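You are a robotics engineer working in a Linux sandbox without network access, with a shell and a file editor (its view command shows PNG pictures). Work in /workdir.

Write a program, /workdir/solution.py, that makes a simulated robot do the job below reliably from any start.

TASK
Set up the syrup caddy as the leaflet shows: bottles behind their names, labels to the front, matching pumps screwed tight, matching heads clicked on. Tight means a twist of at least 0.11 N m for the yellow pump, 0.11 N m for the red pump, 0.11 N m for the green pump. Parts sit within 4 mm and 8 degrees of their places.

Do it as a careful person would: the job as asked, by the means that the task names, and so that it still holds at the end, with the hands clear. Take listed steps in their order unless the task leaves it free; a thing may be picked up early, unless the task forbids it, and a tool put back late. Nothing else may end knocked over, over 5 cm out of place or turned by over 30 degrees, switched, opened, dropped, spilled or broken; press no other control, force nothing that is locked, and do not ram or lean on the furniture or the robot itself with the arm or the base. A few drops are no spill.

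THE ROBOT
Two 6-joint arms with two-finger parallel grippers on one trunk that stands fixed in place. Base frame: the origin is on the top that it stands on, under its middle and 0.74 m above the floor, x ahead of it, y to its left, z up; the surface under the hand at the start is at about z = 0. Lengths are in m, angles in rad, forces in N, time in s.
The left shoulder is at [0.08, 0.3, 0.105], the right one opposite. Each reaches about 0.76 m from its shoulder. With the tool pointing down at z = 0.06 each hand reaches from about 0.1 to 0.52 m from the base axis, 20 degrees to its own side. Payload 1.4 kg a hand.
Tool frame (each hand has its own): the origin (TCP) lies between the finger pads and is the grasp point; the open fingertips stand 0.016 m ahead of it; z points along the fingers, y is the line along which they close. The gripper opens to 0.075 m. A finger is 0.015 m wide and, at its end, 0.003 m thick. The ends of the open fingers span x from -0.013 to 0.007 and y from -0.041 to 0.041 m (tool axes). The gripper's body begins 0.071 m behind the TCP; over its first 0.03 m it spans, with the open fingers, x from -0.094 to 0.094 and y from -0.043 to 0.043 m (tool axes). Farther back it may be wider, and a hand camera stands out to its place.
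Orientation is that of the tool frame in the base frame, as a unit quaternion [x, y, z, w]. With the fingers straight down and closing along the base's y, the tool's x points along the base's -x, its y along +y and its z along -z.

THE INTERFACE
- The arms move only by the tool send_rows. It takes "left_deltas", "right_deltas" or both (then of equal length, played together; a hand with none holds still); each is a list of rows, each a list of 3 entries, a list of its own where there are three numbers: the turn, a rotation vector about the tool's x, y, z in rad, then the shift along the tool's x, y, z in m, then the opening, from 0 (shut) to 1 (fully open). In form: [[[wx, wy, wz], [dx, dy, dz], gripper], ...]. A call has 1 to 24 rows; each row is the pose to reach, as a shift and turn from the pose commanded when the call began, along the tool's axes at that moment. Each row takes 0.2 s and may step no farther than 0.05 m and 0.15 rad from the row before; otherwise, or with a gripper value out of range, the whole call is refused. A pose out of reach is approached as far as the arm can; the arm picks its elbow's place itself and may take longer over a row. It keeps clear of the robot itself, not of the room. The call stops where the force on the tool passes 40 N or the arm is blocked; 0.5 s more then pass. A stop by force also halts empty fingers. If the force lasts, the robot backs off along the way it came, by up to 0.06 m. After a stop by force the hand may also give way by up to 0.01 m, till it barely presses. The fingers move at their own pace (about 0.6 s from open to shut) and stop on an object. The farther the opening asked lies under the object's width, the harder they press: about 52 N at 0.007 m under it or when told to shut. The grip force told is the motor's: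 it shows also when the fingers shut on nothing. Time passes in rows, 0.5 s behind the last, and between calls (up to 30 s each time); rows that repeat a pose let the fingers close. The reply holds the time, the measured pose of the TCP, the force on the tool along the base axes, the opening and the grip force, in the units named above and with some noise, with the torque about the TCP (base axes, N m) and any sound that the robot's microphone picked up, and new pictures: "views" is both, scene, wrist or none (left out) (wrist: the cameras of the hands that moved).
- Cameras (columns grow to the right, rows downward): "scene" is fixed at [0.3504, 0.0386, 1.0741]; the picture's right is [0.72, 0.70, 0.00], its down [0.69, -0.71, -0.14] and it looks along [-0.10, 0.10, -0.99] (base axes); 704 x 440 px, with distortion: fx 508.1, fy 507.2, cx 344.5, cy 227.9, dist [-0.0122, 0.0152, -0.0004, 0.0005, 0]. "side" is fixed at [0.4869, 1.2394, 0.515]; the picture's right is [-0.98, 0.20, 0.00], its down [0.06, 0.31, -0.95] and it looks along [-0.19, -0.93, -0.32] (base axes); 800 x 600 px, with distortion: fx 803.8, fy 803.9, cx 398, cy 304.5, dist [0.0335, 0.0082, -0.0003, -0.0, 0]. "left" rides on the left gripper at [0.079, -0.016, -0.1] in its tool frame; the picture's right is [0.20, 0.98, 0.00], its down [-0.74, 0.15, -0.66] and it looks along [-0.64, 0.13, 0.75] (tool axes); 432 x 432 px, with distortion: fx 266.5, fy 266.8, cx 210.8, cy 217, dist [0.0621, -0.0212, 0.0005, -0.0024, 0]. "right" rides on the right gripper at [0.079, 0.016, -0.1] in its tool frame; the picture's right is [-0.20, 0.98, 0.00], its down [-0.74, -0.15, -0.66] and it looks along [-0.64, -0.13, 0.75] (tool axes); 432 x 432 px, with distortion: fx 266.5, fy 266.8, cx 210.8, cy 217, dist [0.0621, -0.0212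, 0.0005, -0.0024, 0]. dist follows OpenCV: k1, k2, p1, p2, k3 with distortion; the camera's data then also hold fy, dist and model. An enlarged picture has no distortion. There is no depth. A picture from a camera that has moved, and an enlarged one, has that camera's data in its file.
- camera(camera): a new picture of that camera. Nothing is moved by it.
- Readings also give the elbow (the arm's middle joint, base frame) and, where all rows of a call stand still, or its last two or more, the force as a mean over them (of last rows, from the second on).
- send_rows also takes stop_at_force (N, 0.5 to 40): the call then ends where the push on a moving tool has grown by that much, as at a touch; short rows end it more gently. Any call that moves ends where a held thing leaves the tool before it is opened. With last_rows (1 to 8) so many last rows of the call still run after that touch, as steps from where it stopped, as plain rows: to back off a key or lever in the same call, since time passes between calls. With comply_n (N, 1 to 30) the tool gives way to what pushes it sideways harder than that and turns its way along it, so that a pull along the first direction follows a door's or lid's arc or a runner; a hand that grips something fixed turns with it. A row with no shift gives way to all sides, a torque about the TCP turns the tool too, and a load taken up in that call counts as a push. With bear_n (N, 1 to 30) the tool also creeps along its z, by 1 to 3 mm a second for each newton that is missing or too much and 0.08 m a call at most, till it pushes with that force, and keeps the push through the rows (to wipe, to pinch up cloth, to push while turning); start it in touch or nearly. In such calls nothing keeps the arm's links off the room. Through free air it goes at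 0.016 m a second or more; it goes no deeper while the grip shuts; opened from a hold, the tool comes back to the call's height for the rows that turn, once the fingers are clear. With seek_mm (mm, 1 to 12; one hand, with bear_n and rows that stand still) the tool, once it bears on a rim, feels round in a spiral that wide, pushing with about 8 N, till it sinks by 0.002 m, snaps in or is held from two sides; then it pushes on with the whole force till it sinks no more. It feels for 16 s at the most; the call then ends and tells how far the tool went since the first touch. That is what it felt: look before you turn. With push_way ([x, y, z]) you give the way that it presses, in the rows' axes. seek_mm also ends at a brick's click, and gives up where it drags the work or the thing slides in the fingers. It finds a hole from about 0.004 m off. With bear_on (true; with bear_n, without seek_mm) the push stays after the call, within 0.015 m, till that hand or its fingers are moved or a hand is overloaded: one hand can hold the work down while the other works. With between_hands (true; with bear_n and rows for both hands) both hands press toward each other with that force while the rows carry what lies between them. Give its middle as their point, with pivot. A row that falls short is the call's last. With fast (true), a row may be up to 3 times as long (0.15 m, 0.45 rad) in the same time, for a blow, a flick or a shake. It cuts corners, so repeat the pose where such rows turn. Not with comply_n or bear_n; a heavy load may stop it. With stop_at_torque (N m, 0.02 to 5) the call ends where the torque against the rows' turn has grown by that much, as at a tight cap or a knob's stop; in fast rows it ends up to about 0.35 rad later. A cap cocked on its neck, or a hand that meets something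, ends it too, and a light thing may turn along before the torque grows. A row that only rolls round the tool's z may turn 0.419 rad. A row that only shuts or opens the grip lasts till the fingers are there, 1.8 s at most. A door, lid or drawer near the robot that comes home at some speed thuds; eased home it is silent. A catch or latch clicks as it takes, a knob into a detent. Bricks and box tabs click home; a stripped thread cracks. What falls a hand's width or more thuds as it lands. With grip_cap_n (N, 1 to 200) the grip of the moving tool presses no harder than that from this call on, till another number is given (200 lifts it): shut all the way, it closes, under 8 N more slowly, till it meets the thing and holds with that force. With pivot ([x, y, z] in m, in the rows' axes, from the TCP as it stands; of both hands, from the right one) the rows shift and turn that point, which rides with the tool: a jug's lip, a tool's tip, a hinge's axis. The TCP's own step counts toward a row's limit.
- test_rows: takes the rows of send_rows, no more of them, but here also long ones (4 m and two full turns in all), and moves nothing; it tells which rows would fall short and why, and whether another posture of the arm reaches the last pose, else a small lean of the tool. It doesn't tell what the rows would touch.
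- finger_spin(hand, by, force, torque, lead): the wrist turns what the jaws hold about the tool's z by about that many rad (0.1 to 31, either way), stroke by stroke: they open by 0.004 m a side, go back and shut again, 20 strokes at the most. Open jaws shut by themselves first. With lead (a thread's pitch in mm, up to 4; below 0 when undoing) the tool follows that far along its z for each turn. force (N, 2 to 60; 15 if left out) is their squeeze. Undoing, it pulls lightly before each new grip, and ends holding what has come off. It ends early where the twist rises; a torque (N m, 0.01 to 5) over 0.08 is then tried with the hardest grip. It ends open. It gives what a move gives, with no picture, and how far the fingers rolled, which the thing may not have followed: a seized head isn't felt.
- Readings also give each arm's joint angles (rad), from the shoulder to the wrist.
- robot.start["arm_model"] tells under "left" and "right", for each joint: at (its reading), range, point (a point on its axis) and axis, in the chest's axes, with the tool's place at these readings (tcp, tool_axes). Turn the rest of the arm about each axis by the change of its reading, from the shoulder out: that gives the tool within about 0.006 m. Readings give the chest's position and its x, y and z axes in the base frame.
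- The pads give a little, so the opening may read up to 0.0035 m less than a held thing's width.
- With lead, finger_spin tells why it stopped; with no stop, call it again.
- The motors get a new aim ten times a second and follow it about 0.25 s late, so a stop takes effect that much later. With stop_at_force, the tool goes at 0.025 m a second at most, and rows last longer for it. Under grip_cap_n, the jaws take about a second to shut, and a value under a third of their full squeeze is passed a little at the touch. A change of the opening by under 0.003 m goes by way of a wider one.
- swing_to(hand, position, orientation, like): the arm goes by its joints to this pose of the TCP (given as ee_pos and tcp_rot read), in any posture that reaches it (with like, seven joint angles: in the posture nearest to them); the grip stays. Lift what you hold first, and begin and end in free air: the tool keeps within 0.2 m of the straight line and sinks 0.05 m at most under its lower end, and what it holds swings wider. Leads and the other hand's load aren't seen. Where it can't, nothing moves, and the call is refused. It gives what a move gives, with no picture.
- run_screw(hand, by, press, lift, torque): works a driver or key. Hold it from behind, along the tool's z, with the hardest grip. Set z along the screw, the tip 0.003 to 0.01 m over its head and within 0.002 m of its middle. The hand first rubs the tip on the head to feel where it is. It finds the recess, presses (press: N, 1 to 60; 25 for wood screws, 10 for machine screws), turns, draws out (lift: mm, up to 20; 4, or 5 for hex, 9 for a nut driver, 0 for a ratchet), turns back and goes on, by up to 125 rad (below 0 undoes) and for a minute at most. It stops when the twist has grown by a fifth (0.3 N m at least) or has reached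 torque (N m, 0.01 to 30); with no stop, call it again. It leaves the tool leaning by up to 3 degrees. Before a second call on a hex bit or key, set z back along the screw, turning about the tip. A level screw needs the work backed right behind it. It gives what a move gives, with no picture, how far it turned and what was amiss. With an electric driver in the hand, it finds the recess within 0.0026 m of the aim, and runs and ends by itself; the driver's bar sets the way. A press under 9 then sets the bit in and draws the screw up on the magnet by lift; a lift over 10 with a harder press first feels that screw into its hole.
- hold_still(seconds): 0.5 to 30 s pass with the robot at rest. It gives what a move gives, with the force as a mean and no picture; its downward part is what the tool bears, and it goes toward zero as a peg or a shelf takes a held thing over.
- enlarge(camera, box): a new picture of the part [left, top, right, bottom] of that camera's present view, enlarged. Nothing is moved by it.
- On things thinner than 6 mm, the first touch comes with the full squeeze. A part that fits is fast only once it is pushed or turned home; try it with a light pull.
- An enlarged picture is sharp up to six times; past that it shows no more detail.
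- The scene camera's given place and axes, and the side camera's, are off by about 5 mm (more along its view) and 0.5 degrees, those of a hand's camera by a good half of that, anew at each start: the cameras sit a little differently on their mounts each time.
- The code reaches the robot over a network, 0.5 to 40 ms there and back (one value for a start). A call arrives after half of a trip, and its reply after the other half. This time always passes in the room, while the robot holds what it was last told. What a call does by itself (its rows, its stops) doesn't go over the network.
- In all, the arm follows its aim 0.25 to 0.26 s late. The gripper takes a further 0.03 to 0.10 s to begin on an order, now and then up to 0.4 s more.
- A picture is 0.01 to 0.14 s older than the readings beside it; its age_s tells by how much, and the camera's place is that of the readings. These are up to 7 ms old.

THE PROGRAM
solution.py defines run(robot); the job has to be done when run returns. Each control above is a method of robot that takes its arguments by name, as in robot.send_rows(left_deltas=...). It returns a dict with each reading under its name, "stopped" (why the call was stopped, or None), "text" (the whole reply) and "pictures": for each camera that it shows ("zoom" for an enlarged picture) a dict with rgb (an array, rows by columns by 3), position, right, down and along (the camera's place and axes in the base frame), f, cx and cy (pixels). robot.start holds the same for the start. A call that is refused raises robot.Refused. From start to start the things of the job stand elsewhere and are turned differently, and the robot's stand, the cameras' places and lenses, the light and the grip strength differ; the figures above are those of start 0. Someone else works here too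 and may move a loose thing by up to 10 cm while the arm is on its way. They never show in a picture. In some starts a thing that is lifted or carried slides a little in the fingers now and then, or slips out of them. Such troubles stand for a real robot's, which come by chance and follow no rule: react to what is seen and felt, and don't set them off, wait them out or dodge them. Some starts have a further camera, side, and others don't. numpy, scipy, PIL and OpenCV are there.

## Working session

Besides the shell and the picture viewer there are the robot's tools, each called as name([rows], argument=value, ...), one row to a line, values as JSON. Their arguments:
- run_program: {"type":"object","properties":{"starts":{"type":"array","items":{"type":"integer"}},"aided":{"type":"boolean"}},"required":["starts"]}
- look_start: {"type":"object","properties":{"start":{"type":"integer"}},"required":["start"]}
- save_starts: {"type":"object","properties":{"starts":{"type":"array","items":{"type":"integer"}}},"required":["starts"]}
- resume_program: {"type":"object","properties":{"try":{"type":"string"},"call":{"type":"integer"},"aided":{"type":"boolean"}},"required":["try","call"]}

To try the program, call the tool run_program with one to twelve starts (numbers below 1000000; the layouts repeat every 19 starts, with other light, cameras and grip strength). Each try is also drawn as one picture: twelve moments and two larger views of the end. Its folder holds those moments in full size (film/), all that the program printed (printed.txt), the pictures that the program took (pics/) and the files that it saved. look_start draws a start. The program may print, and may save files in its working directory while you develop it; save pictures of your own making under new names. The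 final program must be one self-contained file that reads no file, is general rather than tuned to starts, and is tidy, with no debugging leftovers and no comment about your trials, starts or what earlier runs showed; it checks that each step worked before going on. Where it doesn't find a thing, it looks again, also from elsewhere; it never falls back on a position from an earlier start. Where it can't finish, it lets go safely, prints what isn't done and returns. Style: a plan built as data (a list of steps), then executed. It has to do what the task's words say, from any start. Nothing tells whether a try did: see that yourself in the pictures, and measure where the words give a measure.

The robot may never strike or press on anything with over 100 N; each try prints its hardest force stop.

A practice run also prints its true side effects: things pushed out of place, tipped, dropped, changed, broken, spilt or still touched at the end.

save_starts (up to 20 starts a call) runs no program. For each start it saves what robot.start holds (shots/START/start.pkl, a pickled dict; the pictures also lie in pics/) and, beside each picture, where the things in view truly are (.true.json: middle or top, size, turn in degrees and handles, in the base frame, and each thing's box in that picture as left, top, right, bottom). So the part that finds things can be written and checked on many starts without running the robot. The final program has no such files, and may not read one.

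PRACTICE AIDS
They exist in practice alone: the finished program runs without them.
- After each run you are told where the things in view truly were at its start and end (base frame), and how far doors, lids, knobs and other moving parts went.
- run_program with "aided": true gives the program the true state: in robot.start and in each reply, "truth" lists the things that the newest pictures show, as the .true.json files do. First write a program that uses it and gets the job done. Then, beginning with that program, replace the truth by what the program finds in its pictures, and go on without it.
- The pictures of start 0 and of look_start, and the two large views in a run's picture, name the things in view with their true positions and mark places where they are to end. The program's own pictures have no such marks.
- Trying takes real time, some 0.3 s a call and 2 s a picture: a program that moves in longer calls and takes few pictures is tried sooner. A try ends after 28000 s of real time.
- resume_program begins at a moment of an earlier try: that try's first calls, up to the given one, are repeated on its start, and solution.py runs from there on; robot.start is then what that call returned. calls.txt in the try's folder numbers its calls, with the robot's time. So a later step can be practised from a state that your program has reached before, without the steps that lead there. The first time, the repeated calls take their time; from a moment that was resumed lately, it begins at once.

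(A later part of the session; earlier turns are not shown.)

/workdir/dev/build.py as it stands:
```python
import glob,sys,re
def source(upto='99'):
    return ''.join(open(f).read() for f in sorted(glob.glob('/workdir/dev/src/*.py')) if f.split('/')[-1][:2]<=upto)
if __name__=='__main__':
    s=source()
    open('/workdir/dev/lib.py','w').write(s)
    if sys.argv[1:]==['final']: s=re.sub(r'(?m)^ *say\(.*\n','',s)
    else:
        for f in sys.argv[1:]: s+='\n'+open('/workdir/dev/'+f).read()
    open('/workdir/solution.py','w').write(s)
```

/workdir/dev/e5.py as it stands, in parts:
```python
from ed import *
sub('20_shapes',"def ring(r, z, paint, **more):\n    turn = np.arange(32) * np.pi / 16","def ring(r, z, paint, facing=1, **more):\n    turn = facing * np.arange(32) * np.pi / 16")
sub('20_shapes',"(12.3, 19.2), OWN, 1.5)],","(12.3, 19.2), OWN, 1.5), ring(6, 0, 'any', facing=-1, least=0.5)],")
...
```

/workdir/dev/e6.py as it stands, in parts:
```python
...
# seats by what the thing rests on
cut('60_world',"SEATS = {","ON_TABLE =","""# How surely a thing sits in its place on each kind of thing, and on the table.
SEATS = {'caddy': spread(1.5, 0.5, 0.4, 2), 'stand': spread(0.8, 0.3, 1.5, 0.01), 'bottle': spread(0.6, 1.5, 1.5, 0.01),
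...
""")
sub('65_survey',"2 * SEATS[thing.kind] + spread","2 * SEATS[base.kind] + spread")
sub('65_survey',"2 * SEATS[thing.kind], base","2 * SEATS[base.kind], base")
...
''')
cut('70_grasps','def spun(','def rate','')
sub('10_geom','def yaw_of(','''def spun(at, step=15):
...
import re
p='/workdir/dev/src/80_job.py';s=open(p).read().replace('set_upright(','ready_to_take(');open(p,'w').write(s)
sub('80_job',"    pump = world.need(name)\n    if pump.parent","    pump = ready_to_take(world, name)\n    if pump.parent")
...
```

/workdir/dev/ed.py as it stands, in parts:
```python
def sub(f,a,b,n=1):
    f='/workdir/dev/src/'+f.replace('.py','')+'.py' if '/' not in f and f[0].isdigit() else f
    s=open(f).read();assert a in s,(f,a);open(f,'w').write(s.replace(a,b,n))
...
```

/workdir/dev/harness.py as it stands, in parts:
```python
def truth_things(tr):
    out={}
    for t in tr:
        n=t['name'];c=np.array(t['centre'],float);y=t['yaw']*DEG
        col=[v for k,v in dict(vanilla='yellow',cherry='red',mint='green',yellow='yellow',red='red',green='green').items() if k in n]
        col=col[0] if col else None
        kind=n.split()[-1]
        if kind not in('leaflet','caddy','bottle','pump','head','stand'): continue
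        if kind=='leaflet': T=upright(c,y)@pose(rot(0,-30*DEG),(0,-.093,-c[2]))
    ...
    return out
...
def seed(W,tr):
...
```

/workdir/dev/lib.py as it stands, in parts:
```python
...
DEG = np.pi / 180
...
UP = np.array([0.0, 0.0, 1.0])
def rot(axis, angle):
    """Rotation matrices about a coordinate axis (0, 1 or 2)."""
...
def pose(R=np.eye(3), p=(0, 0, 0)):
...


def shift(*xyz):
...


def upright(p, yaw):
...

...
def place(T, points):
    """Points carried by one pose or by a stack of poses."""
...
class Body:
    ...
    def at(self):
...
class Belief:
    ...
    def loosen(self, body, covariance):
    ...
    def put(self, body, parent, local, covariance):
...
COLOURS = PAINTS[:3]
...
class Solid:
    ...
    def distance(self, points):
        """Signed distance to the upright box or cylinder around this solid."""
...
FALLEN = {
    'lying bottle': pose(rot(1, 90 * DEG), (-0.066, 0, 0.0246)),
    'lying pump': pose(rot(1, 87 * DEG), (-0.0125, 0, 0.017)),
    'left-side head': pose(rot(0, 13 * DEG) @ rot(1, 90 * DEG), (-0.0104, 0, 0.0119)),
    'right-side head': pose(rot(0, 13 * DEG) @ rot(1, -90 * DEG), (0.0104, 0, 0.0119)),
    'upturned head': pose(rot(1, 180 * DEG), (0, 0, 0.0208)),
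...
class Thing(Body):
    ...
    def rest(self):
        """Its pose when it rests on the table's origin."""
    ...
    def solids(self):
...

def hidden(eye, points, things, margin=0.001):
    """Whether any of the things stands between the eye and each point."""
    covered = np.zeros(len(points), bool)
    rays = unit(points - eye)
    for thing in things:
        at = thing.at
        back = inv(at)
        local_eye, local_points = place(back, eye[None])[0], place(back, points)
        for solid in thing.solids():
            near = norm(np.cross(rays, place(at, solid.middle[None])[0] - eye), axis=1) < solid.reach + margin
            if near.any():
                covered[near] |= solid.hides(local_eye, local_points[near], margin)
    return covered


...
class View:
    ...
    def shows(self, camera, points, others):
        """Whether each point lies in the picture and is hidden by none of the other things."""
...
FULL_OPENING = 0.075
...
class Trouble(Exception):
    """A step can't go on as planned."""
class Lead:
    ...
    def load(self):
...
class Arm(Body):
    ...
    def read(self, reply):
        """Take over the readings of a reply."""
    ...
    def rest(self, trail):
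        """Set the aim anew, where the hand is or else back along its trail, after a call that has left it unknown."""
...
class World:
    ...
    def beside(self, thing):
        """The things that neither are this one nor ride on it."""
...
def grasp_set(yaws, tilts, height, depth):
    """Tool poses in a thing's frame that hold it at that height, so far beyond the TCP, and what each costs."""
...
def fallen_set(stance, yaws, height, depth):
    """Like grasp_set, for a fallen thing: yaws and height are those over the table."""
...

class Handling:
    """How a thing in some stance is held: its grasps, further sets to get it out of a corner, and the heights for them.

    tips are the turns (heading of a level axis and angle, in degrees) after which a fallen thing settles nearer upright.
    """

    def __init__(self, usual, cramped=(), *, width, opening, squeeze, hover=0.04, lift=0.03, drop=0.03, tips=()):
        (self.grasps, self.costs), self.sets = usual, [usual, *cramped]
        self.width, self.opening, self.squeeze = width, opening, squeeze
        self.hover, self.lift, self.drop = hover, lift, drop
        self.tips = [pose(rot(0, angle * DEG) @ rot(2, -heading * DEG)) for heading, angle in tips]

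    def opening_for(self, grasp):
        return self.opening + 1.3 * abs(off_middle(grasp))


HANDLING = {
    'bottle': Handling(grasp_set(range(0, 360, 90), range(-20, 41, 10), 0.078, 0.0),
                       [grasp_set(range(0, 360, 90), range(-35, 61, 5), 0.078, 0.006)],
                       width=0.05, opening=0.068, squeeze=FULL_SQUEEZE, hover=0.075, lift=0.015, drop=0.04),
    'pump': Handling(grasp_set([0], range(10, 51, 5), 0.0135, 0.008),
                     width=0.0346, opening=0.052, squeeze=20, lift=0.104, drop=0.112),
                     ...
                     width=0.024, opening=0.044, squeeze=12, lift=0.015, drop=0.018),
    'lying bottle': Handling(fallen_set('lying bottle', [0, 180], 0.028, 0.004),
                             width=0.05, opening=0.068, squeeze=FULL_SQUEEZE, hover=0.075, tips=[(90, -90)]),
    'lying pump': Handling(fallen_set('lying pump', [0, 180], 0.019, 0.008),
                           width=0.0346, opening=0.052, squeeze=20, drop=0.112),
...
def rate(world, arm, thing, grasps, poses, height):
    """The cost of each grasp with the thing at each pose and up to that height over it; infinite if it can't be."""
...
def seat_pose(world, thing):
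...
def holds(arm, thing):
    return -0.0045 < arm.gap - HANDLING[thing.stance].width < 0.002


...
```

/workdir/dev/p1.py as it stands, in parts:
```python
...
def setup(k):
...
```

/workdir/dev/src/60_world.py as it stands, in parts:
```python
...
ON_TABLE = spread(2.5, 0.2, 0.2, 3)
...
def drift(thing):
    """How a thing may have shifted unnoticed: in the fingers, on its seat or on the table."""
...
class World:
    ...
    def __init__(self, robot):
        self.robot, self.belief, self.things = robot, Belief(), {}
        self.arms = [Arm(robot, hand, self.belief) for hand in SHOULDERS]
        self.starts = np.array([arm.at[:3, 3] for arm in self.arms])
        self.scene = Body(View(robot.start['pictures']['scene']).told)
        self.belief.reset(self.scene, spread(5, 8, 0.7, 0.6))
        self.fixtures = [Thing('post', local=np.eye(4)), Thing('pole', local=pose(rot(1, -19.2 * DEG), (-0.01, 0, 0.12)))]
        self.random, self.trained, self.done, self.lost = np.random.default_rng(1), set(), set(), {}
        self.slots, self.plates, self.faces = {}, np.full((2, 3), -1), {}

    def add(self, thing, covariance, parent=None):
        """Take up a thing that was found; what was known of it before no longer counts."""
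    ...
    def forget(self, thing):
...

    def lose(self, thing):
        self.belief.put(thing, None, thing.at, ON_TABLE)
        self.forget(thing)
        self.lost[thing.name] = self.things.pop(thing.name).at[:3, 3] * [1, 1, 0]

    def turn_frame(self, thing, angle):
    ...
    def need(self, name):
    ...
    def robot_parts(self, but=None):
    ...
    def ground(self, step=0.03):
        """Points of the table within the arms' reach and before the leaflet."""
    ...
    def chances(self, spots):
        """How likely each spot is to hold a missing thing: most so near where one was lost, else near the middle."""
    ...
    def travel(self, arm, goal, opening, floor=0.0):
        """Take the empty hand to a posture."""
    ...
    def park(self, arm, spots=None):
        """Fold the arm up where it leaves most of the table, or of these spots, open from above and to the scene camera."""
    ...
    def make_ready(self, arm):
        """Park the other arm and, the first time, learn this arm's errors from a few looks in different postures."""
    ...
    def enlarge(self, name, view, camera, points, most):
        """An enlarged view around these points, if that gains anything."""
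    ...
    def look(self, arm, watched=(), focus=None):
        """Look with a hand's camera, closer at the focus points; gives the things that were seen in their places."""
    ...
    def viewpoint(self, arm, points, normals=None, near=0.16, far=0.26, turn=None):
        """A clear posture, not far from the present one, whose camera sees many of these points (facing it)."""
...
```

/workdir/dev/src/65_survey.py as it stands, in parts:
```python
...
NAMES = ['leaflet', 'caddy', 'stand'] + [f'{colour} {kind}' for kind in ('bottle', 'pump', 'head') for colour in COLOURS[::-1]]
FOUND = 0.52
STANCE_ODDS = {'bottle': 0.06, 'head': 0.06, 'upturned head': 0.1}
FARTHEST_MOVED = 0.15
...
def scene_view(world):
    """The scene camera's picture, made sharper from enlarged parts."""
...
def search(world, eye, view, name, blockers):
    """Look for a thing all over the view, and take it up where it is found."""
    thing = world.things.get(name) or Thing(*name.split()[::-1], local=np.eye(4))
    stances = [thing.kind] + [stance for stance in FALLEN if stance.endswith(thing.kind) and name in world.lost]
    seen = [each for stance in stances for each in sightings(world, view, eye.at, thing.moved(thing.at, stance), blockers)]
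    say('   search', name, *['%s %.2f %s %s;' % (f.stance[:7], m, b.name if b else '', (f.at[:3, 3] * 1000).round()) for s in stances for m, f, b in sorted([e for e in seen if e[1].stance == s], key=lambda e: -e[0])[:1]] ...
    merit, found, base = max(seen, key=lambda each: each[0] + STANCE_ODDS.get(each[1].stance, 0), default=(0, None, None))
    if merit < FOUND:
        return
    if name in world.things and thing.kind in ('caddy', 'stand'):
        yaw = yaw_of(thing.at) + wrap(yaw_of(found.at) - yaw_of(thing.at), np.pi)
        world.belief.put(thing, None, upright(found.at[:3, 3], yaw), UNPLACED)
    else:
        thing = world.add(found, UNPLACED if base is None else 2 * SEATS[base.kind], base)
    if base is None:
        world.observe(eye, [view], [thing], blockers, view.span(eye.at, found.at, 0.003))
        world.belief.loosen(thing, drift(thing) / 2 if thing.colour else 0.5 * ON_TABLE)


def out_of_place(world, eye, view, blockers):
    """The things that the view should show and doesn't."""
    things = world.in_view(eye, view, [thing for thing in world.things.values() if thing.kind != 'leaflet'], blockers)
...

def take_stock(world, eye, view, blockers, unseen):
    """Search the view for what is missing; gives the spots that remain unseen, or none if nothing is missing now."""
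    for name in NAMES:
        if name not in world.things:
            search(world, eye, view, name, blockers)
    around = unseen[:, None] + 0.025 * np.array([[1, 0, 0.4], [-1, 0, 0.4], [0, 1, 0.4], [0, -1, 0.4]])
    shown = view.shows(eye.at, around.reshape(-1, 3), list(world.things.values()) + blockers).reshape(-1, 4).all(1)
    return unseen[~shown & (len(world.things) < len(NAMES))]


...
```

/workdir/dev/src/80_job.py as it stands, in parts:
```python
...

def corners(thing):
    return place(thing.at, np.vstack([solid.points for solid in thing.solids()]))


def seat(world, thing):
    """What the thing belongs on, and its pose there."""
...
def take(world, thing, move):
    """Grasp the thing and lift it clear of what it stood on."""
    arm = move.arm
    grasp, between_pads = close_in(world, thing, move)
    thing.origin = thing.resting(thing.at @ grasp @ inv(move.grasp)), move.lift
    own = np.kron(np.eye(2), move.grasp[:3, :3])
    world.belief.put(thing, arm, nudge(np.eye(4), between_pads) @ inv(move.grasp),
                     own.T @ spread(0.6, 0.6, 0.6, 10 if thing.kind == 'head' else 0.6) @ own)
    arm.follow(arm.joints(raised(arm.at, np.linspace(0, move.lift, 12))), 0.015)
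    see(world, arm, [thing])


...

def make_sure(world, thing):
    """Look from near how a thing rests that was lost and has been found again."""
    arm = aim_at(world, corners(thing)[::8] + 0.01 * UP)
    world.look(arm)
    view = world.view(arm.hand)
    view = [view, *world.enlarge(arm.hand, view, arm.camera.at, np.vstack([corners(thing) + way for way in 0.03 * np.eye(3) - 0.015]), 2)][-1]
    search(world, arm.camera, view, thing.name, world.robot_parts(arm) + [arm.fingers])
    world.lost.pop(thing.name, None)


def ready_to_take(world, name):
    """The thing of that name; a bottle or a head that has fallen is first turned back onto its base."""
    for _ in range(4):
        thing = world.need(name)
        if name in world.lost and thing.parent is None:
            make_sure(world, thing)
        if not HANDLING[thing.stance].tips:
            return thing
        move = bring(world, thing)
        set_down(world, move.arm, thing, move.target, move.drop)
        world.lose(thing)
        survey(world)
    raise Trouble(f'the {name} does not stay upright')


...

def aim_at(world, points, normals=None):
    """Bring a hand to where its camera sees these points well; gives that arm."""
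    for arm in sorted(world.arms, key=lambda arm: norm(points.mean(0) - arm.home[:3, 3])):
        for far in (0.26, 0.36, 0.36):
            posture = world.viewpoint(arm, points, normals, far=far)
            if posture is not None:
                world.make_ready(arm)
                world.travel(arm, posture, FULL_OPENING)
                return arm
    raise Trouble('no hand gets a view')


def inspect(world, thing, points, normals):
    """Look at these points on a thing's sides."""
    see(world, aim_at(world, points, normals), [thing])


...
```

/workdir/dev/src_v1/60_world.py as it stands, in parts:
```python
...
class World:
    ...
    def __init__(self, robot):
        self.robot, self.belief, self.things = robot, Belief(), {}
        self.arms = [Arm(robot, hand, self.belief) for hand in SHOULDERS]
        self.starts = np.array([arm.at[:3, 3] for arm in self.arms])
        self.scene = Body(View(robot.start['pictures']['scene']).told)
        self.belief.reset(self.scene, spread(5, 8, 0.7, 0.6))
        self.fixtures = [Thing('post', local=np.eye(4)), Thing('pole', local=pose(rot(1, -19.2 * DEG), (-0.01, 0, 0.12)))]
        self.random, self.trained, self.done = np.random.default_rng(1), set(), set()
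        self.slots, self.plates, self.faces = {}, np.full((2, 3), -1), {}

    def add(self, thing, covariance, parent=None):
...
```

```bash
cd /workdir/dev; tail -5 ../runs/032_start133/printed.txt; cat > p19.py <<'E'
from p1 import *
from multiprocessing import Pool
def fallen(k,st,rs):
    W=setup(k);kind=st.split()[-1];n=rs.integers(3);t=W.things[COLOURS[n]+' '+kind]
    W.slots=dict(zip(COLOURS,rs.permutation((-.09,0,.09))))
    for kd in ('bottle','pump','head'):
        for i,c in enumerate(COLOURS):
            if kd==kind and i==n: break
            b=W.things[c+' '+kd];b.local=seat_pose(W,b)
        else: continue
        break
    a,b=t.at[:3,3]*[1,1,0],seat_pose(W,t)[:3,3]*[1,1,0];t.stance=st
    while 1:
        p=a+(b-a)*rs.uniform(0,1)+rs.normal(0,.05,3)*[1,1,0];t.local=upright(p,rs.uniform(0,7))@t.rest()
        P=np.vstack([np.linspace(s.points,s.middle,3).reshape(-1,3) for s in t.solids()]);P=place(t.at,P)
        if all(s.distance(place(inv(o.at),P)).min()>t.solids()[0].radius for o in W.beside(t)+W.fixtures+[x.foot for x in W.arms] for s in o.solids()): return W,t
def lset(lean,along,height=.028,depth=.004,yaws=(0,180)):
    g,c=grasp_set(yaws,range(-40,46,5),0,depth)
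    return inv(FALLEN['lying bottle'])@shift(along,0,height)@pose(rot(0,lean*DEG))@g
def one(seed):
    rs=np.random.default_rng(seed);W,t=fallen(int(rs.integers(19)),'lying bottle',rs);src=t.at[None]
    ok=lambda g: any(np.isfinite(rate(W,a,t,g,src,.03)).any() for a in W.arms)
    H=HANDLING['lying bottle'];H.opening=.068
    if ok(H.grasps): return [1]*8
    r=[0,ok(np.vstack([lset(0,a) for a in (-.04,-.02,.012)])),ok(np.vstack([lset(0,a,.046) for a in (-.04,-.02,0,.012)]))]
    H.opening=.062;r.append(ok(np.vstack([lset(0,a,.046) for a in (-.04,-.02,0,.012)])))
    H.opening=.075
    for l in (10,20): r.append(ok(np.vstack([lset(s*l,a,.04) for a in (-.04,-.02,0,.012) for s in (1,-1)])))
    H.opening=.045
    r.append(ok(np.vstack([lset(l,.05,.028) for l in (0,-15,15,-30,30)])))
    return r+[any(r)]
if __name__=='__main__':
    R=np.array(Pool(os.cpu_count()).map(one,range(120)),float);print(os.cpu_count(),R.mean(0))
E
time timeout 570 python3 p19.py
```

```text
Could not stand the green bottle behind its name: no hand can take the green bottle to its place. 236
Could not stand the green bottle behind its name: no hand can take the green bottle to its place. 245
Could not stand the green bottle behind its name: no hand can take the green bottle to its place. 254
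Could not click the yellow head on: the yellow head is not where it was thought to be. 466
Not done: stand the green bottle behind its name; put the green pump into its bottle; screw the green pump tight; click the green head on.
2 [0.83 0.89 0.92 0.92 0.93 0.97 0.96 0.99]
real	0m26.692s
user	0m51.350s
sys	0m0.407s
```

```bash
cd /workdir/dev; cat > p20.py <<'E'
from p19 import *
S,qs,slots=pickle.load(open('dev/s133.pkl','rb'));W=setup(0)
for n,(at,st) in S.items(): t=W.things[n];t.parent=None;t.local=at;t.stance=st
t=W.things['green bottle'];H=HANDLING['lying bottle']
for op in (.068,.062):
  H.opening=op
  for h in (.028,.036,.041,.046):
    print(op,h,[[int(sum(np.isfinite(rate(W,a,t,lset(l,al,h),t.at[None],.03)).sum() for a in W.arms)) for al in (-.045,-.02,0,.012)] for l in (0,8,-8,15,-15)])
E
python3 p20.py
```

```text
0.068 0.028 [[0, 0, 0, 0], [0, 0, 0, 0], [0, 0, 0, 0], [0, 0, 0, 0], [0, 0, 0, 0]]
0.068 0.036 [[0, 0, 0, 0], [0, 0, 0, 0], [0, 0, 0, 0], [0, 0, 0, 0], [0, 0, 0, 0]]
0.068 0.041 [[0, 0, 0, 0], [0, 0, 0, 0], [0, 0, 0, 0], [0, 0, 0, 0], [7, 4, 2, 0]]
0.068 0.046 [[1, 0, 0, 0], [0, 0, 0, 0], [9, 2, 3, 0], [0, 0, 0, 0], [7, 4, 1, 0]]
0.062 0.028 [[0, 0, 0, 0], [0, 0, 0, 0], [7, 0, 0, 0], [0, 0, 0, 0], [0, 0, 0, 0]]
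0.062 0.036 [[0, 0, 0, 0], [0, 0, 0, 0], [0, 0, 0, 0], [0, 0, 0, 0], [0, 0, 0, 0]]
0.062 0.041 [[2, 0, 0, 0], [0, 0, 0, 0], [10, 1, 0, 0], [0, 0, 0, 0], [7, 4, 2, 0]]
0.062 0.046 [[2, 0, 0, 0], [0, 0, 0, 0], [12, 13, 5, 2], [0, 0, 0, 0], [7, 4, 1, 0]]
```

```bash
cd /workdir; for r in 030_start117 030_start139 031_start137; do echo == $r; awk '/STEP read/{exit} {print}' runs/$r/say.txt | grep -v "label\|#\|fingers" | cut -c1-80 | tr '\n' '|' | sed 's/ search //g'; echo; done
```

```text
== 030_start117
STEP raise the hands 1|leaflet leaflet 0.88 [469 34 0];|STEP find everything 4|leaflet leaflet 0.94 [476 39 0];|caddy caddy 0.94 [308 224 0];|stand stand 0.69 [296 15 0];|green bottle bottle 0.49 [526 281 -0];|red bottle bottle 0.75 [457 181 0];|yellow bottle bottle 0.91 [433 375 -0];|green pump pump 0.85 stand [297 14 112];|red pump pump 0.92 stand [347 51 112];|yellow pump pump 0.88 stand [247 -24 112];|green head head 0.96 [153 -49 -0];|red head head 1.00 [105 145 -0];|yellow head head 0.80 [147 213 0];|green bottle bottle 0.65 [529 280 0];|
== 030_start139
STEP raise the hands 1|leaflet leaflet 0.61 [430 2 -0];|STEP find everything 4|leaflet leaflet 0.76 [432 10 0];|caddy caddy 0.79 [282 247 0];|stand stand 0.68 [333 91 -0];|green bottle bottle 0.69 [468 324 0];|red bottle bottle 0.43 [442 212 -0];|yellow bottle bottle 0.88 [369 489 0];|green pump|red pump|yellow pump|green head head 0.95 [195 -34 0];|red head head 0.99 [125 98 -0];|yellow head head 0.86 [128 240 0];|red bottle bottle 0.47 [442 212 0];|green pump|red pump|yellow pump|red bottle bottle 0.82 [448 207 -0];|green pump pump 0.93 stand [337 83 112];|red pump pump 0.87 stand [391 113 112];|yellow pump pump 0.82 stand [282 56 112];|
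== 031_start137
STEP raise the hands 1|leaflet leaflet 0.76 [536 49 -0];|STEP find everything 4|leaflet leaflet 0.94 [536 47 -0];|caddy caddy 0.91 [299 222 0];|stand|green bottle bottle 0.47 [489 296 -0];|red bottle bottle 0.63 [421 180 0];|yellow bottle bottle 0.93 [382 434 -0];|green pump|red pump|yellow pump pump 0.34 yellow bottle [379 431 117];|green head head 1.00 [94 -48 0];|red head head 0.99 [65 111 0];|yellow head head 0.95 [97 150 -0];|stand stand 0.62 [305 0 -0];|green bottle bottle 0.48 [490 293 -0];|green pump pump 0.91 stand [306 -0 112];|red pump pump 0.96 stand [362 23 110];|yellow pump pump 0.23 yellow bottle [386 432 113];|green bottle bottle 0.30 [503 295 -0];|yellow pump|green bottle|yellow pump pump 0.86 stand [262 -33 112];|green bottle|green bottle|green bottle bottle 0.70 [507 288 0];|
```

```bash
cd /workdir/dev; cp -r src src_v2; cat ed.py | head -20; cat > e7.py <<'E'
from ed import *
sub('65_survey',"FOUND = 0.52\n","FAINT, FOUND, SURE = 0.42, 0.52, 0.7\nOVERLOOKED = 0.03\n")
sub('65_survey','''    """Look for a thing all over the view, and take it up where it is found."""''','''    """Look for a thing all over the view, and take it up where it is found; tells how well it fits there."""''')
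sub('65_survey','''    if merit < FOUND:
        return
''','''    if merit < (FAINT if thing.kind == 'bottle' and base is None else FOUND):
        return 0
''')
sub('65_survey','''        world.belief.loosen(thing, drift(thing) / 2 if thing.colour else 0.5 * ON_TABLE)
''','''        world.belief.loosen(thing, drift(thing) / 2 if thing.colour else 0.5 * ON_TABLE)
        if thing.colour and (merit < SURE or name in world.lost):
            world.doubted.add(name)
    return merit
''')
s=open('src/65_survey.py').read()
i=s.index('def take_stock')
s=s[:i]+'''def take_stock(world, eye, view, blockers, spots):
    """Search the view for what is missing; gives the chance that a thing at each spot was overlooked."""
    for name in NAMES:
        if name not in world.things:
            search(world, eye, view, name, blockers)
    around = spots[:, None] + 0.025 * np.array([[1, 0, 0.4], [-1, 0, 0.4], [0, 1, 0.4], [0, -1, 0.4]])
    shown = view.shows(eye.at, around.reshape(-1, 3), list(world.things.values()) + blockers).reshape(-1, 4).all(1)
    return np.where(shown, OVERLOOKED, 1.0)


def make_sure(world, thing):
    """Look from near at a thing that was lost or made out only faintly; it counts as missing unless that look finds it."""
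    arm = world.aim_at(corners(thing)[::8] + 0.01 * UP)
    world.look(arm)
    view, around = world.view(arm.hand), np.vstack([corners(thing) + way for way in 0.03 * np.eye(3) - 0.015])
    view = [view, *world.enlarge(arm.hand, view, arm.camera.at, around, 2)][-1]
    if search(world, arm.camera, view, thing.name, world.robot_parts(arm) + [arm.fingers]) >= FOUND:
        world.lost.pop(thing.name, None)
    else:
        world.remove(thing)
    world.doubted.discard(thing.name)


def all_there(world):
    """Whether nothing is missing, once the doubted finds have been checked."""
    while world.doubted:
        make_sure(world, world.need(world.doubted.pop()))
    return len(world.things) == len(NAMES)


def survey(world):
    """Check where things are and find those that are missing: from above, with the arms aside, then with the hands."""
    for arm in world.arms:
        world.park(arm)
    view = scene_view(world)
    search(world, world.scene, view, 'leaflet', world.robot_parts())
    for thing in out_of_place(world, world.scene, view, world.robot_parts()):
        if thing.kind in ('caddy', 'stand'):
            search(world, world.scene, view, thing.name, world.robot_parts())
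    for thing in out_of_place(world, world.scene, view, world.robot_parts()):
        if thing.colour and not any(other.parent is thing for other in world.things.values()):
            world.lose(thing)
    spots = world.ground()
    missed = take_stock(world, world.scene, view, world.robot_parts(), spots)
    if len(world.things) < len(NAMES):
        covered = spots[(missed == 1) & ~hidden(world.scene.at[:3, 3], spots, list(world.things.values()) + world.fixtures)]
        for arm in world.arms if len(covered) else []:
            world.park(arm, covered)
        missed = np.minimum(missed, take_stock(world, world.scene, scene_view(world), world.robot_parts(), spots))
    patches = norm(spots[:, None] - spots, axis=-1) < 0.1
    for _ in range(10):
        if all_there(world):
            return
        patch = patches[(patches @ (missed * world.chances(spots))).argmax()]
        points = spots[patch & (missed == missed[patch].max())] + 0.01 * UP
        arm = min(world.arms, key=lambda arm: norm((points.mean(0) - arm.home[:3, 3])[:2] + 0.1 * world.random.normal(size=2)))
        posture = world.viewpoint(arm, points, near=0.28, far=0.4)
        if posture is not None:
            world.make_ready(arm)
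            world.travel(arm, posture, FULL_OPENING)
            world.look(arm)
            missed *= take_stock(world, arm.camera, world.view(arm.hand), world.robot_parts(arm) + [arm.fingers], spots)
        missed[patch] *= OVERLOOKED
    all_there(world)
'''
open('src/65_survey.py','w').write(s)
sub('60_world','''        self.random, self.trained, self.done, self.lost = np.random.default_rng(1), set(), set(), {}
''','''        self.random, self.trained, self.done = np.random.default_rng(1), set(), set()
        self.lost, self.doubted = {}, set()
''')
sub('60_world','''    def lose(self, thing):
        self.belief.put(thing, None, thing.at, ON_TABLE)
        self.forget(thing)
        self.lost[thing.name] = self.things.pop(thing.name).at[:3, 3] * [1, 1, 0]
''','''    def remove(self, thing):
        self.belief.put(thing, None, thing.at, ON_TABLE)
        self.forget(thing)
        self.doubted.discard(thing.name)
        del self.things[thing.name]

    def lose(self, thing):
        """Note that a thing is no longer where it was; it may have fallen there."""
        self.lost[thing.name] = thing.at[:3, 3] * [1, 1, 0]
        self.remove(thing)
''')
s=open('src/80_job.py').read()
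i=s.index('def make_sure');j=s.index('def ready_to_take');s=s[:i]+s[j:]
i=s.index('def aim_at');j=s.index('def inspect');s=s[:i]+s[j:]
s=s.replace('''        if name in world.lost and thing.parent is None:
            make_sure(world, thing)
''','').replace("aim_at(world, points, normals)","world.aim_at(points, normals)")
s=s.replace('''def corners(thing):
    return place(thing.at, np.vstack([solid.points for solid in thing.solids()]))


''','')
s=s.replace("10 if thing.kind == 'head' else 0.6","0.6 if thing.stance in ('bottle', 'pump') else 10")
open('src/80_job.py','w').write(s)
sub('20_shapes','def hidden(eye','''def corners(thing):
    return place(thing.at, np.vstack([solid.points for solid in thing.solids()]))


def hidden(eye''')
open('src/60_world.py','a').write('''
    def aim_at(self, points, normals=None):
        """Bring a hand to where its camera sees these points well; gives that arm."""
        for arm in sorted(self.arms, key=lambda arm: norm(points.mean(0) - arm.home[:3, 3])):
            for far in (0.26, 0.36, 0.36):
                posture = self.viewpoint(arm, points, normals, far=far)
                if posture is not None:
                    self.make_ready(arm)
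                    self.travel(arm, posture, FULL_OPENING)
                    return arm
        raise Trouble('no hand gets a view')
''')
sub('70_grasps','''class Handling:''','''def shallow_set(lean, along):
    """Grasps of a lying bottle by its upper part, some way along it and leaning sideways."""
    grasps, costs = fallen_set('lying bottle', [0, 180], 0.043, 0.004)
    return upright(along * UP, lean * DEG) @ grasps, costs + 0.1 * abs(lean)


class Handling:''')
sub('70_grasps','''    'lying bottle': Handling(fallen_set('lying bottle', [0, 180], 0.028, 0.004),
''','''    'lying bottle': Handling(fallen_set('lying bottle', [0, 180], 0.028, 0.004),
                             [shallow_set(lean, along) for lean in (0, -8, 8, -14, 14) for along in (-0.02, -0.045, 0.005)],
''')
E
python3 e7.py; grep -n "aim_at" src/*.py | cut -c1-140; cat r6.py; cat r2.py
```

```text
def sub(f,a,b,n=1):
    f='/workdir/dev/src/'+f.replace('.py','')+'.py' if '/' not in f and f[0].isdigit() else f
    s=open(f).read();assert a in s,(f,a);open(f,'w').write(s.replace(a,b,n))
def cut(f,a,b,new):
    """replace from a up to (not including) b; b None = end"""
    f='/workdir/dev/src/'+f.replace('.py','')+'.py' if '/' not in f and f[0].isdigit() else f
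    s=open(f).read();i=s.index(a);j=len(s) if b is None else s.index(b,i+1);open(f,'w').write(s[:i]+new+s[j:])
src/60_world.py:306:    def aim_at(self, points, normals=None):
src/65_survey.py:124:    arm = world.aim_at(corners(thing)[::8] + 0.01 * UP)
src/80_job.py:209:    see(world, world.aim_at(points, normals), [thing])
_execute=execute
def topple(W,name,stance,rests,lift,gap):
    t=W.need(name);src=spun(t.resting(t.at),90 if t.kind=='bottle' else 15) if t.kind!='head' else t.resting(t.at)[None];t.stance=stance
    def fm():
        sp=W.free_spots(t,W);sp=sp[np.argsort(norm(sp-[.3,0,0],axis=1))[:70]];sp=sp[W.random.permutation(len(sp))[:20]]
        rs=[raised(at,-corners(t.moved(at))[:,2].min()+t.solids()[0].radius+gap) for at in rests]
        return direct_move(W,t,src,(pose(p=sp)[:,None,None]@spun(np.eye(4),30)[:,None]@rs).reshape(-1,4,4),lift,.05)
    m=choose(W,fm)
    if not m: say('NO TOPPLE',name);t.stance=t.kind;return
    take(W,t,m);set_down(W,m.arm,t,m.target,m.drop);say('TOPPLED',name,m.target[:3,3],len(W.robot.L));W.lose(t);survey(W);return True
def execute(W):
    W.random=np.random.default_rng(int(W.robot.start['pictures']['scene']['f']*100))
    for s in PLAN[:3]: s.act(W,s.name);W.done.add((s.act,s.name))
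    for k,*a in [('bottle','lying bottle',[FALLEN['lying bottle']],.03,.003),('pump','lying pump',[FALLEN['lying pump']],.104,.004),
      ('head','head',[pose(rot(0,-68*DEG)@rot(2,s*24*DEG)) for s in(1,-1)],.02,.006)]:
      for c in('green','red'):
        try:
            if topple(W,c+' '+k,*a): break
        except Trouble as e: say('TOPPLE TROUBLE',e);recover(W);break
    say('SCENARIO READY',len(W.robot.L))
    _execute(W)
import traceback,re
LINES=[]
def say(*a): LINES.append(' '.join(str(x) for x in a))
def ab(n): return ''.join(w[0] for w in n.split())
_look=World.look;_fit=Fit.__init__;FITS=[]
def fit_(s,*a,**k): _fit(s,*a,**k);FITS.append(s)
Fit.__init__=fit_
def look_(W,arm,watched=(),focus=None):
    c=arm.at;n=len(W.robot.L);FITS.clear();was=[t.local for t in watched];s=_look(W,arm,watched,focus);tr=truth_things(W.robot.L[n][2].get('truth') or [])
    w=[]
    for t,b in zip(watched,was):
        f=[f for f in FITS if list(f.support)==[t.name]]
        w.append('%s[%s] d%s'%(ab(t.name),' '.join('%.2f'%x.merit for x in f),sh(twist(b,t.local)))+(' e%s'%sh(twist(tr[t.name].at,t.at))[[0,1,2,5]] if t.name in tr else ''))
    say('  #%d'%(len(W.robot.L)-1),sh(twist(c,arm.at))[:3],' '.join('%s%.0f'%(ab(n),100*v) for n,v in FITS[0].support.items()),'|',' '.join(w));return s
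World.look=look_
def attempt(words,act,*a):
    n=lambda:len(WORLD[0].robot.L)
    say('STEP',words,n())
    try: act(*a)
    except Exception as e:
        print(f'Could not {words}: {e}.',n());say('TROUBLE',e)
        if not isinstance(e,(Trouble,WORLD[0].robot.Refused)): print(traceback.format_exc()[-500:])
        return False
    return True
WORLD=[];_init=World.__init__;_run=run
def init_(s,r): WORLD.append(s);_init(s,r)
World.__init__=init_
def run(robot):
    R=Log(robot)
    try: _run(R)
    except Exception: print(traceback.format_exc()[-600:])
    finally:
        tr=truth_things(robot.camera(camera='scene').get('truth') or [])
        if 'caddy' in tr:
            c=inv(tr['caddy'].at);say('END',' '.join('%s%s'%(ab(n),sh(twist(np.eye(4),c@t.at))[[0,1,2,5]]) for n,t in tr.items() if t.colour))
        R.save();open('say.txt','w').write(re.sub(r'(?<=\[) +| +(?= )|(?<=\d)\.(?=[ \]])','','\n'.join(LINES)))
```

```bash
cd /workdir/dev; cat r7.py; grep -n "scene" ../runs/032_start133/calls.txt | head -12 | cut -c1-120; grep -n "left the tool" ../runs/032_start133/calls.txt | cut -c1-100; sed -n 64,110p src/40_arm.py
```

```text
_seat=seat;ASK=[True]
def seat(world,thing):
    b,l=_seat(world,thing)
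    return (b,l@pose(rot(2,25*DEG))) if thing.name=='yellow head' and ASK[0] else (b,l)
_cs=check_seated
def check_seated(world,thing):
    if thing.name=='yellow head': ASK[0]=False
    _cs(world,thing)

class Lead:
    """How far each motor's aim has to lie beyond its joint: a sag that drifts, and friction along the way it turns."""

    def __init__(self):
        self.parts, self.way = np.c_[np.zeros(6), STICKING], np.zeros(6)
        self.P = np.c_[SAGGING, 0.3 * STICKING][:, :, None] ** 2 * np.eye(2)

    def ahead(self, step):
        self.way = np.where(abs(step) > 0.0005, np.sign(step), self.way)
        self.P[:, 0, 0] += SAGGING ** 2 * norm(step)
        return self.parts[:, 0] + self.parts[:, 1] * self.way

    def load(self):
        self.P[:, 0, 0] += (2 * SAGGING) ** 2

    def learn(self, lead):
        H = np.c_[np.ones(6), self.way]
        PH = np.einsum('jab,jb->ja', self.P, H)
        gain = PH / ((PH * H).sum(1) + (0.12 * STICKING) ** 2 + (1 - abs(self.way)) * STICKING ** 2)[:, None]
        self.parts += gain * (lead - (self.parts * H).sum(1))[:, None]
        self.parts = np.clip(self.parts, np.c_[np.full(6, -0.05), 0.3 * STICKING], np.c_[np.full(6, 0.05), 2.5 * STICKING])
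        self.P -= gain[:, :, None] * PH[:, None]
        self.P += np.c_[0.1 * SAGGING, 0.04 * STICKING][:, :, None] ** 2 * np.eye(2)


class Arm(Body):
    """One arm. As a body it is the true tool frame: the joint readings plus the errors learnt from pictures."""

    def __init__(self, robot, hand, belief):
        self.robot, self.hand, self.belief = robot, hand, belief
        self.home, self.side = shift(SHOULDERS[hand]), 1 if hand == 'left' else -1
        self.parent, self.errors, self.q = Body(self.home), np.zeros(12), None
        self.lead, self.asked, self.gap, self.heard, self.parked = Lead(), FULL_OPENING, None, '', False
        self.camera, self.fingers = Body(), Thing('fingers', parts=[])
        self.lens, self.refused = View(robot.start['pictures'][hand]), np.zeros((0, 4, 4))
        self.foot = Thing('foot', local=shift(self.home[:3, 3] * [1, 1, 0]))
        belief.reset(self.parent, spread(6, 4, 0.5, 0.3))
        belief.reset(self, np.eye(12))
        self.read(robot.start)
        self.aim = self.nominal(self.q)
        self.mount = inv(self.aim) @ self.lens.told
        self.forget_errors()

    def forget_errors(self):
        self.belief.reset(self, np.diag(np.r_[JOINT_OFFSETS, JOINT_PLAY] ** 2))
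        self.correct(-self.errors)
```

```bash
cd /workdir/dev; head -3 ../runs/032_start133/calls.txt | cut -c1-200;  sed -n 196,235p ../runs/032_start133/calls.txt | cut -c1-90; cat > r8.py <<'E'
_run8=run
class Again:
    def __init__(s,r):
        s.r=r;s.start=dict(r.start,pictures={c:r.camera(camera=c)['pictures'][c] for c in('scene','left','right')})
    def __getattr__(s,n): return getattr(s.r,n)
_execute=execute
def execute(W,plan):
    W.lost['green bottle']=np.array([.35,.08,0])
    return _execute(W,[s for s in plan if s.stage in (0,1,2,4)])
def run(robot): _run8(Again(robot))
E
python3 build.py log.py harness.py r2.py r8.py
```

```text
1 0.2 s camera
2 4.7 s send_rows
3 7.4 s send_rows
196 201.2 s enlarge
197 203.8 s send_rows
198 203.8 s camera
199 203.8 s enlarge
200 205.7 s send_rows
201 207.3 s send_rows
202 208.2 s send_rows
203 210.1 s send_rows
204 210.1 s camera
205 210.2 s enlarge
206 214.2 s send_rows
207 215.1 s send_rows
208 217.2 s send_rows
209 222.7 s send_rows
210 223.4 s send_rows
211 223.4 s camera
212 223.4 s enlarge
213 223.4 s enlarge
214 223.4 s enlarge
215 223.5 s enlarge
216 223.5 s enlarge
217 223.5 s enlarge
218 223.5 s enlarge
219 223.6 s enlarge
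220 235.9 s send_rows
221 236.6 s send_rows
222 236.6 s camera
223 236.9 s camera
224 237.0 s enlarge
225 245.3 s send_rows
226 247.6 s send_rows
227 248.3 s camera
228 248.3 s enlarge
229 248.3 s enlarge
230 248.4 s enlarge
231 248.4 s enlarge
232 248.4 s enlarge
233 248.5 s enlarge
234 248.5 s enlarge
235 248.6 s enlarge
```

resume_program(try="032_start133", call=211, aided=true)

```text
start 133: the program ran to its end; ended at 433 s after 156 calls; force stops 0; side effects: none; picture: runs/033_start133/film.png
truly, at the start (base frame, m): small vanilla bottle middle [0.407, 0.279, 0.062], turned 78.0 degrees; small cherry bottle middle [0.424, 0.051, 0.062], turned -137.0 degrees; small mint bottle middle [0.497, 0.243, 0.062], turned -151.0 degrees; yellow pump middle [0.232, -0.161, 0.089], turned -130.0 degrees; yellow pump head middle [0.109, 0.015, 0.011], turned -149.0 degrees; red pump middle [0.312, -0.066, 0.089], turned -130.0 degrees; red pump head middle [0.156, -0.101, 0.011], turned -93.0 degrees; green pump middle [0.272, -0.113, 0.089], turned -130.0 degrees; green pump head middle [0.027, -0.116, 0.011], turned -126.0 degrees; syrup caddy middle [0.279, 0.11, 0.018], turned -135.0 degrees; pump stand middle [0.272, -0.113, 0.056], turned -130.0 degrees; syrup leaflet middle [0.524, -0.146, 0.133], turned -141.0 degrees
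truly, at the end (base frame, m): small vanilla bottle middle [0.343, 0.174, 0.071], turned -135.0 degrees; small cherry bottle middle [0.28, 0.11, 0.071], turned -135.0 degrees; small mint bottle middle [0.312, 0.027, 0.025], turned 38.0 degrees; yellow pump middle [0.232, -0.161, 0.089], turned -130.0 degrees; yellow pump head middle [0.103, 0.131, 0.011], turned -121.0 degrees; red pump middle [0.312, -0.066, 0.089], turned -130.0 degrees; red pump head middle [0.156, -0.101, 0.011], turned -93.0 degrees; green pump middle [0.272, -0.113, 0.089], turned -130.0 degrees; green pump head middle [0.027, -0.116, 0.011], turned -126.0 degrees; syrup leaflet middle [0.524, -0.146, 0.133], turned -141.0 degrees; pump stand middle [0.272, -0.113, 0.056], turned -130.0 degrees
Could not stand the green bottle behind its name: the fingers missed the green bottle. 55
Could not stand the green bottle behind its name: the fingers missed the green bottle. 75
Could not stand the green bottle behind its name: the fingers missed the green bottle. 97
Could not stand the green bottle behind its name: the fingers missed the green bottle. 119
Could not stand the green bottle behind its name: the fingers missed the green bottle. 141
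Not done: stand the green bottle behind its name.
```

```bash
cd /workdir/dev; grep -v label ../runs/033_start133/say.txt | sed -n 20,45p | cut -c1-170; python3 - <<'E'
from log import *
L=load('033_start133')
for i in list(range(48,57))+list(range(70,76)): r=L[i][2];print(i,L[i][0],r.get('left_opening'),r.get('right_opening'),r.get('left_finger_force'),r.get('left_ee_pos'),r.get('left_force'),list(r['pictures']))
E
```

```text
 #28 [-0.3 -0.3 -3.4] c72 s81 gb74 rb89 yb41 rp100 yp50 rh99 f83 | 
 search green bottle bottle 0.23 [318 128 -0]; lying b 0.74 [345 75 25];
STEP read the names on the caddy 31
 #32 [-0.2 -0.7 0.5] s92 gb67 rb84 yb87 gp92 yp95 f94 | c[0.41 0.88 0.87 0.87] d[1.9 -2.1 -0.1 0.1 0 2.6] e[-11.2 5.3 -0.2 -179.8]
STEP stand the yellow bottle behind its name 33
STEP stand the red bottle behind its name 33
STEP stand the green bottle behind its name 33
 fingers 0.95 {'fingers': np.float64(0.971830985915493)}
 #37 [-12.1 1.6 -3.6] c92 s77 gb71 rb53 yb55 gp85 rp100 yp93 f96 | 
 #40 [-0.3 0.2 -0.4] c91 s68 rb53 yb57 gp87 rp96 yp81 rh86 yh91 f75 | 
 #43 [-0.1 0.2 0.7] s64 gb42 gp97 rp96 yp87 f97 | 
 #46 [2.5 0.9 -4.5] c85 s65 rb53 yb54 f89 | gb[0.90 0.90 0.91 0.91] d[0.9 1.4 -0 -0.2 -0.1 0.3] e[37.5 46.1 61.8 126.8]
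 #49 [-0 -0.1 -0.6] c72 s77 rb0 f76 | gb[0.52 0.65 0.65 0.65] d[-1.4 -1.3 -0.4 0.4 -0.6 -0.2] e[36 44.8 61.4 125.9]
TROUBLE the fingers missed the green bottle
STEP free the left hand 55
STEP free the right hand 55
STEP look the table over 57
 search leaflet leaflet 0.94 [454 -67 -0];
STEP stand the green bottle behind its name 67
 #69 [1.3 -0.8 -0.4] c91 s75 rb63 yb59 f95 | gb[0.28 1.00 1.00 1.00] d[2.7 -0.5 -0.1 -0.9 1.5 -0.4] e[37.7 45.4 61.3 127.9]
 #72 [-0.4 0.1 0.3] c73 rb19 f80 | gb[0.74 0.75 0.75 0.75] d[0 0.1 -0.3 0.3 0.3 0.2] e[37.7 45.4 61 127.8]
TROUBLE the fingers missed the green bottle
STEP free the left hand 75
STEP free the right hand 75
STEP look the table over 77
 search leaflet leaflet 0.94 [454 -67 -0];
48 camera None None None None None ['right']
49 enlarge None None None None None ['zoom']
50 send_rows 0.0749 0.0678 0.1 [0.223, 0.547, 0.3794] [0.3, -0.2, -0.4] []
51 send_rows 0.0749 0.0678 0.2 [0.223, 0.547, 0.3794] [-0.1, -0.8, -1.3] []
52 send_rows 0.0749 0.0678 0.1 [0.223, 0.547, 0.3794] [0.1, -0.9, -0.9] []
53 send_rows 0.0749 0.0678 0.0 [0.2229, 0.547, 0.3795] [-0.1, -0.9, -1.1] []
54 send_rows 0.0749 0.0531 0.0 [0.2229, 0.547, 0.3795] [0.1, -1.1, -1.3] []
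55 send_rows 0.0749 0.071 0.1 [0.2229, 0.5471, 0.3795] [-0.4, -1.0, -1.3] []
56 send_rows 0.0749 0.071 0.0 [0.2229, 0.5471, 0.3796] [1.1, 0.4, -1.2] []
70 send_rows 0.0749 0.0678 0.0 [0.2227, 0.5472, 0.3798] [0.6, 0.3, -0.4] []
71 camera None None None None None ['right']
72 enlarge None None None None None ['zoom']
73 send_rows 0.0749 0.0678 0.0 [0.2227, 0.5472, 0.3798] [-0.2, -0.9, -0.2] []
74 send_rows 0.0749 0.0538 0.0 [0.2227, 0.5472, 0.3798] [-0.7, 0.6, -0.6] []
75 send_rows 0.0749 0.072 0.0 [0.2227, 0.5472, 0.3798] [-0.3, -0.5, -1.5] []
```

```bash
cd /workdir/dev; python3 - <<'E'
from ed import *
sub('80_job',"HANDLING[thing.stance].width < 0.002","HANDLING[thing.stance].width < (0.006 if thing.stance in FALLEN else 0.002)")
E
python3 build.py log.py harness.py r2.py r8.py
```

```text
(no output)
```

resume_program(try="032_start133", call=211, aided=true)

```text
start 133: the program ran to its end; ended at 459 s after 159 calls; force stops 0; side effects: none; picture: runs/034_start133/film.png
truly, at the start (base frame, m): small vanilla bottle middle [0.407, 0.279, 0.062], turned 78.0 degrees; small cherry bottle middle [0.424, 0.051, 0.062], turned -137.0 degrees; small mint bottle middle [0.497, 0.243, 0.062], turned -151.0 degrees; yellow pump middle [0.232, -0.161, 0.089], turned -130.0 degrees; yellow pump head middle [0.109, 0.015, 0.011], turned -149.0 degrees; red pump middle [0.312, -0.066, 0.089], turned -130.0 degrees; red pump head middle [0.156, -0.101, 0.011], turned -93.0 degrees; green pump middle [0.272, -0.113, 0.089], turned -130.0 degrees; green pump head middle [0.027, -0.116, 0.011], turned -126.0 degrees; syrup caddy middle [0.279, 0.11, 0.018], turned -135.0 degrees; pump stand middle [0.272, -0.113, 0.056], turned -130.0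 degrees; syrup leaflet middle [0.524, -0.146, 0.133], turned -141.0 degrees
truly, at the end (base frame, m): small vanilla bottle middle [0.343, 0.174, 0.071], turned -135.0 degrees; small cherry bottle middle [0.28, 0.11, 0.071], turned -135.0 degrees; small mint bottle middle [0.216, 0.045, 0.071], turned -135.0 degrees; yellow pump middle [0.232, -0.161, 0.089], turned -130.0 degrees; yellow pump head middle [0.103, 0.131, 0.011], turned -121.0 degrees; red pump middle [0.312, -0.066, 0.089], turned -130.0 degrees; red pump head middle [0.156, -0.101, 0.011], turned -93.0 degrees; green pump middle [0.272, -0.113, 0.089], turned -130.0 degrees; green pump head middle [0.027, -0.116, 0.011], turned -126.0 degrees; syrup leaflet middle [0.524, -0.146, 0.133], turned -141.0 degrees; pump stand middle [0.272, -0.113, 0.056], turned -130.0 degrees
The caddy is set up.
```

```bash
cd /workdir/dev; python3 build.py log.py harness.py r2.py
```

```text
(no output)
```

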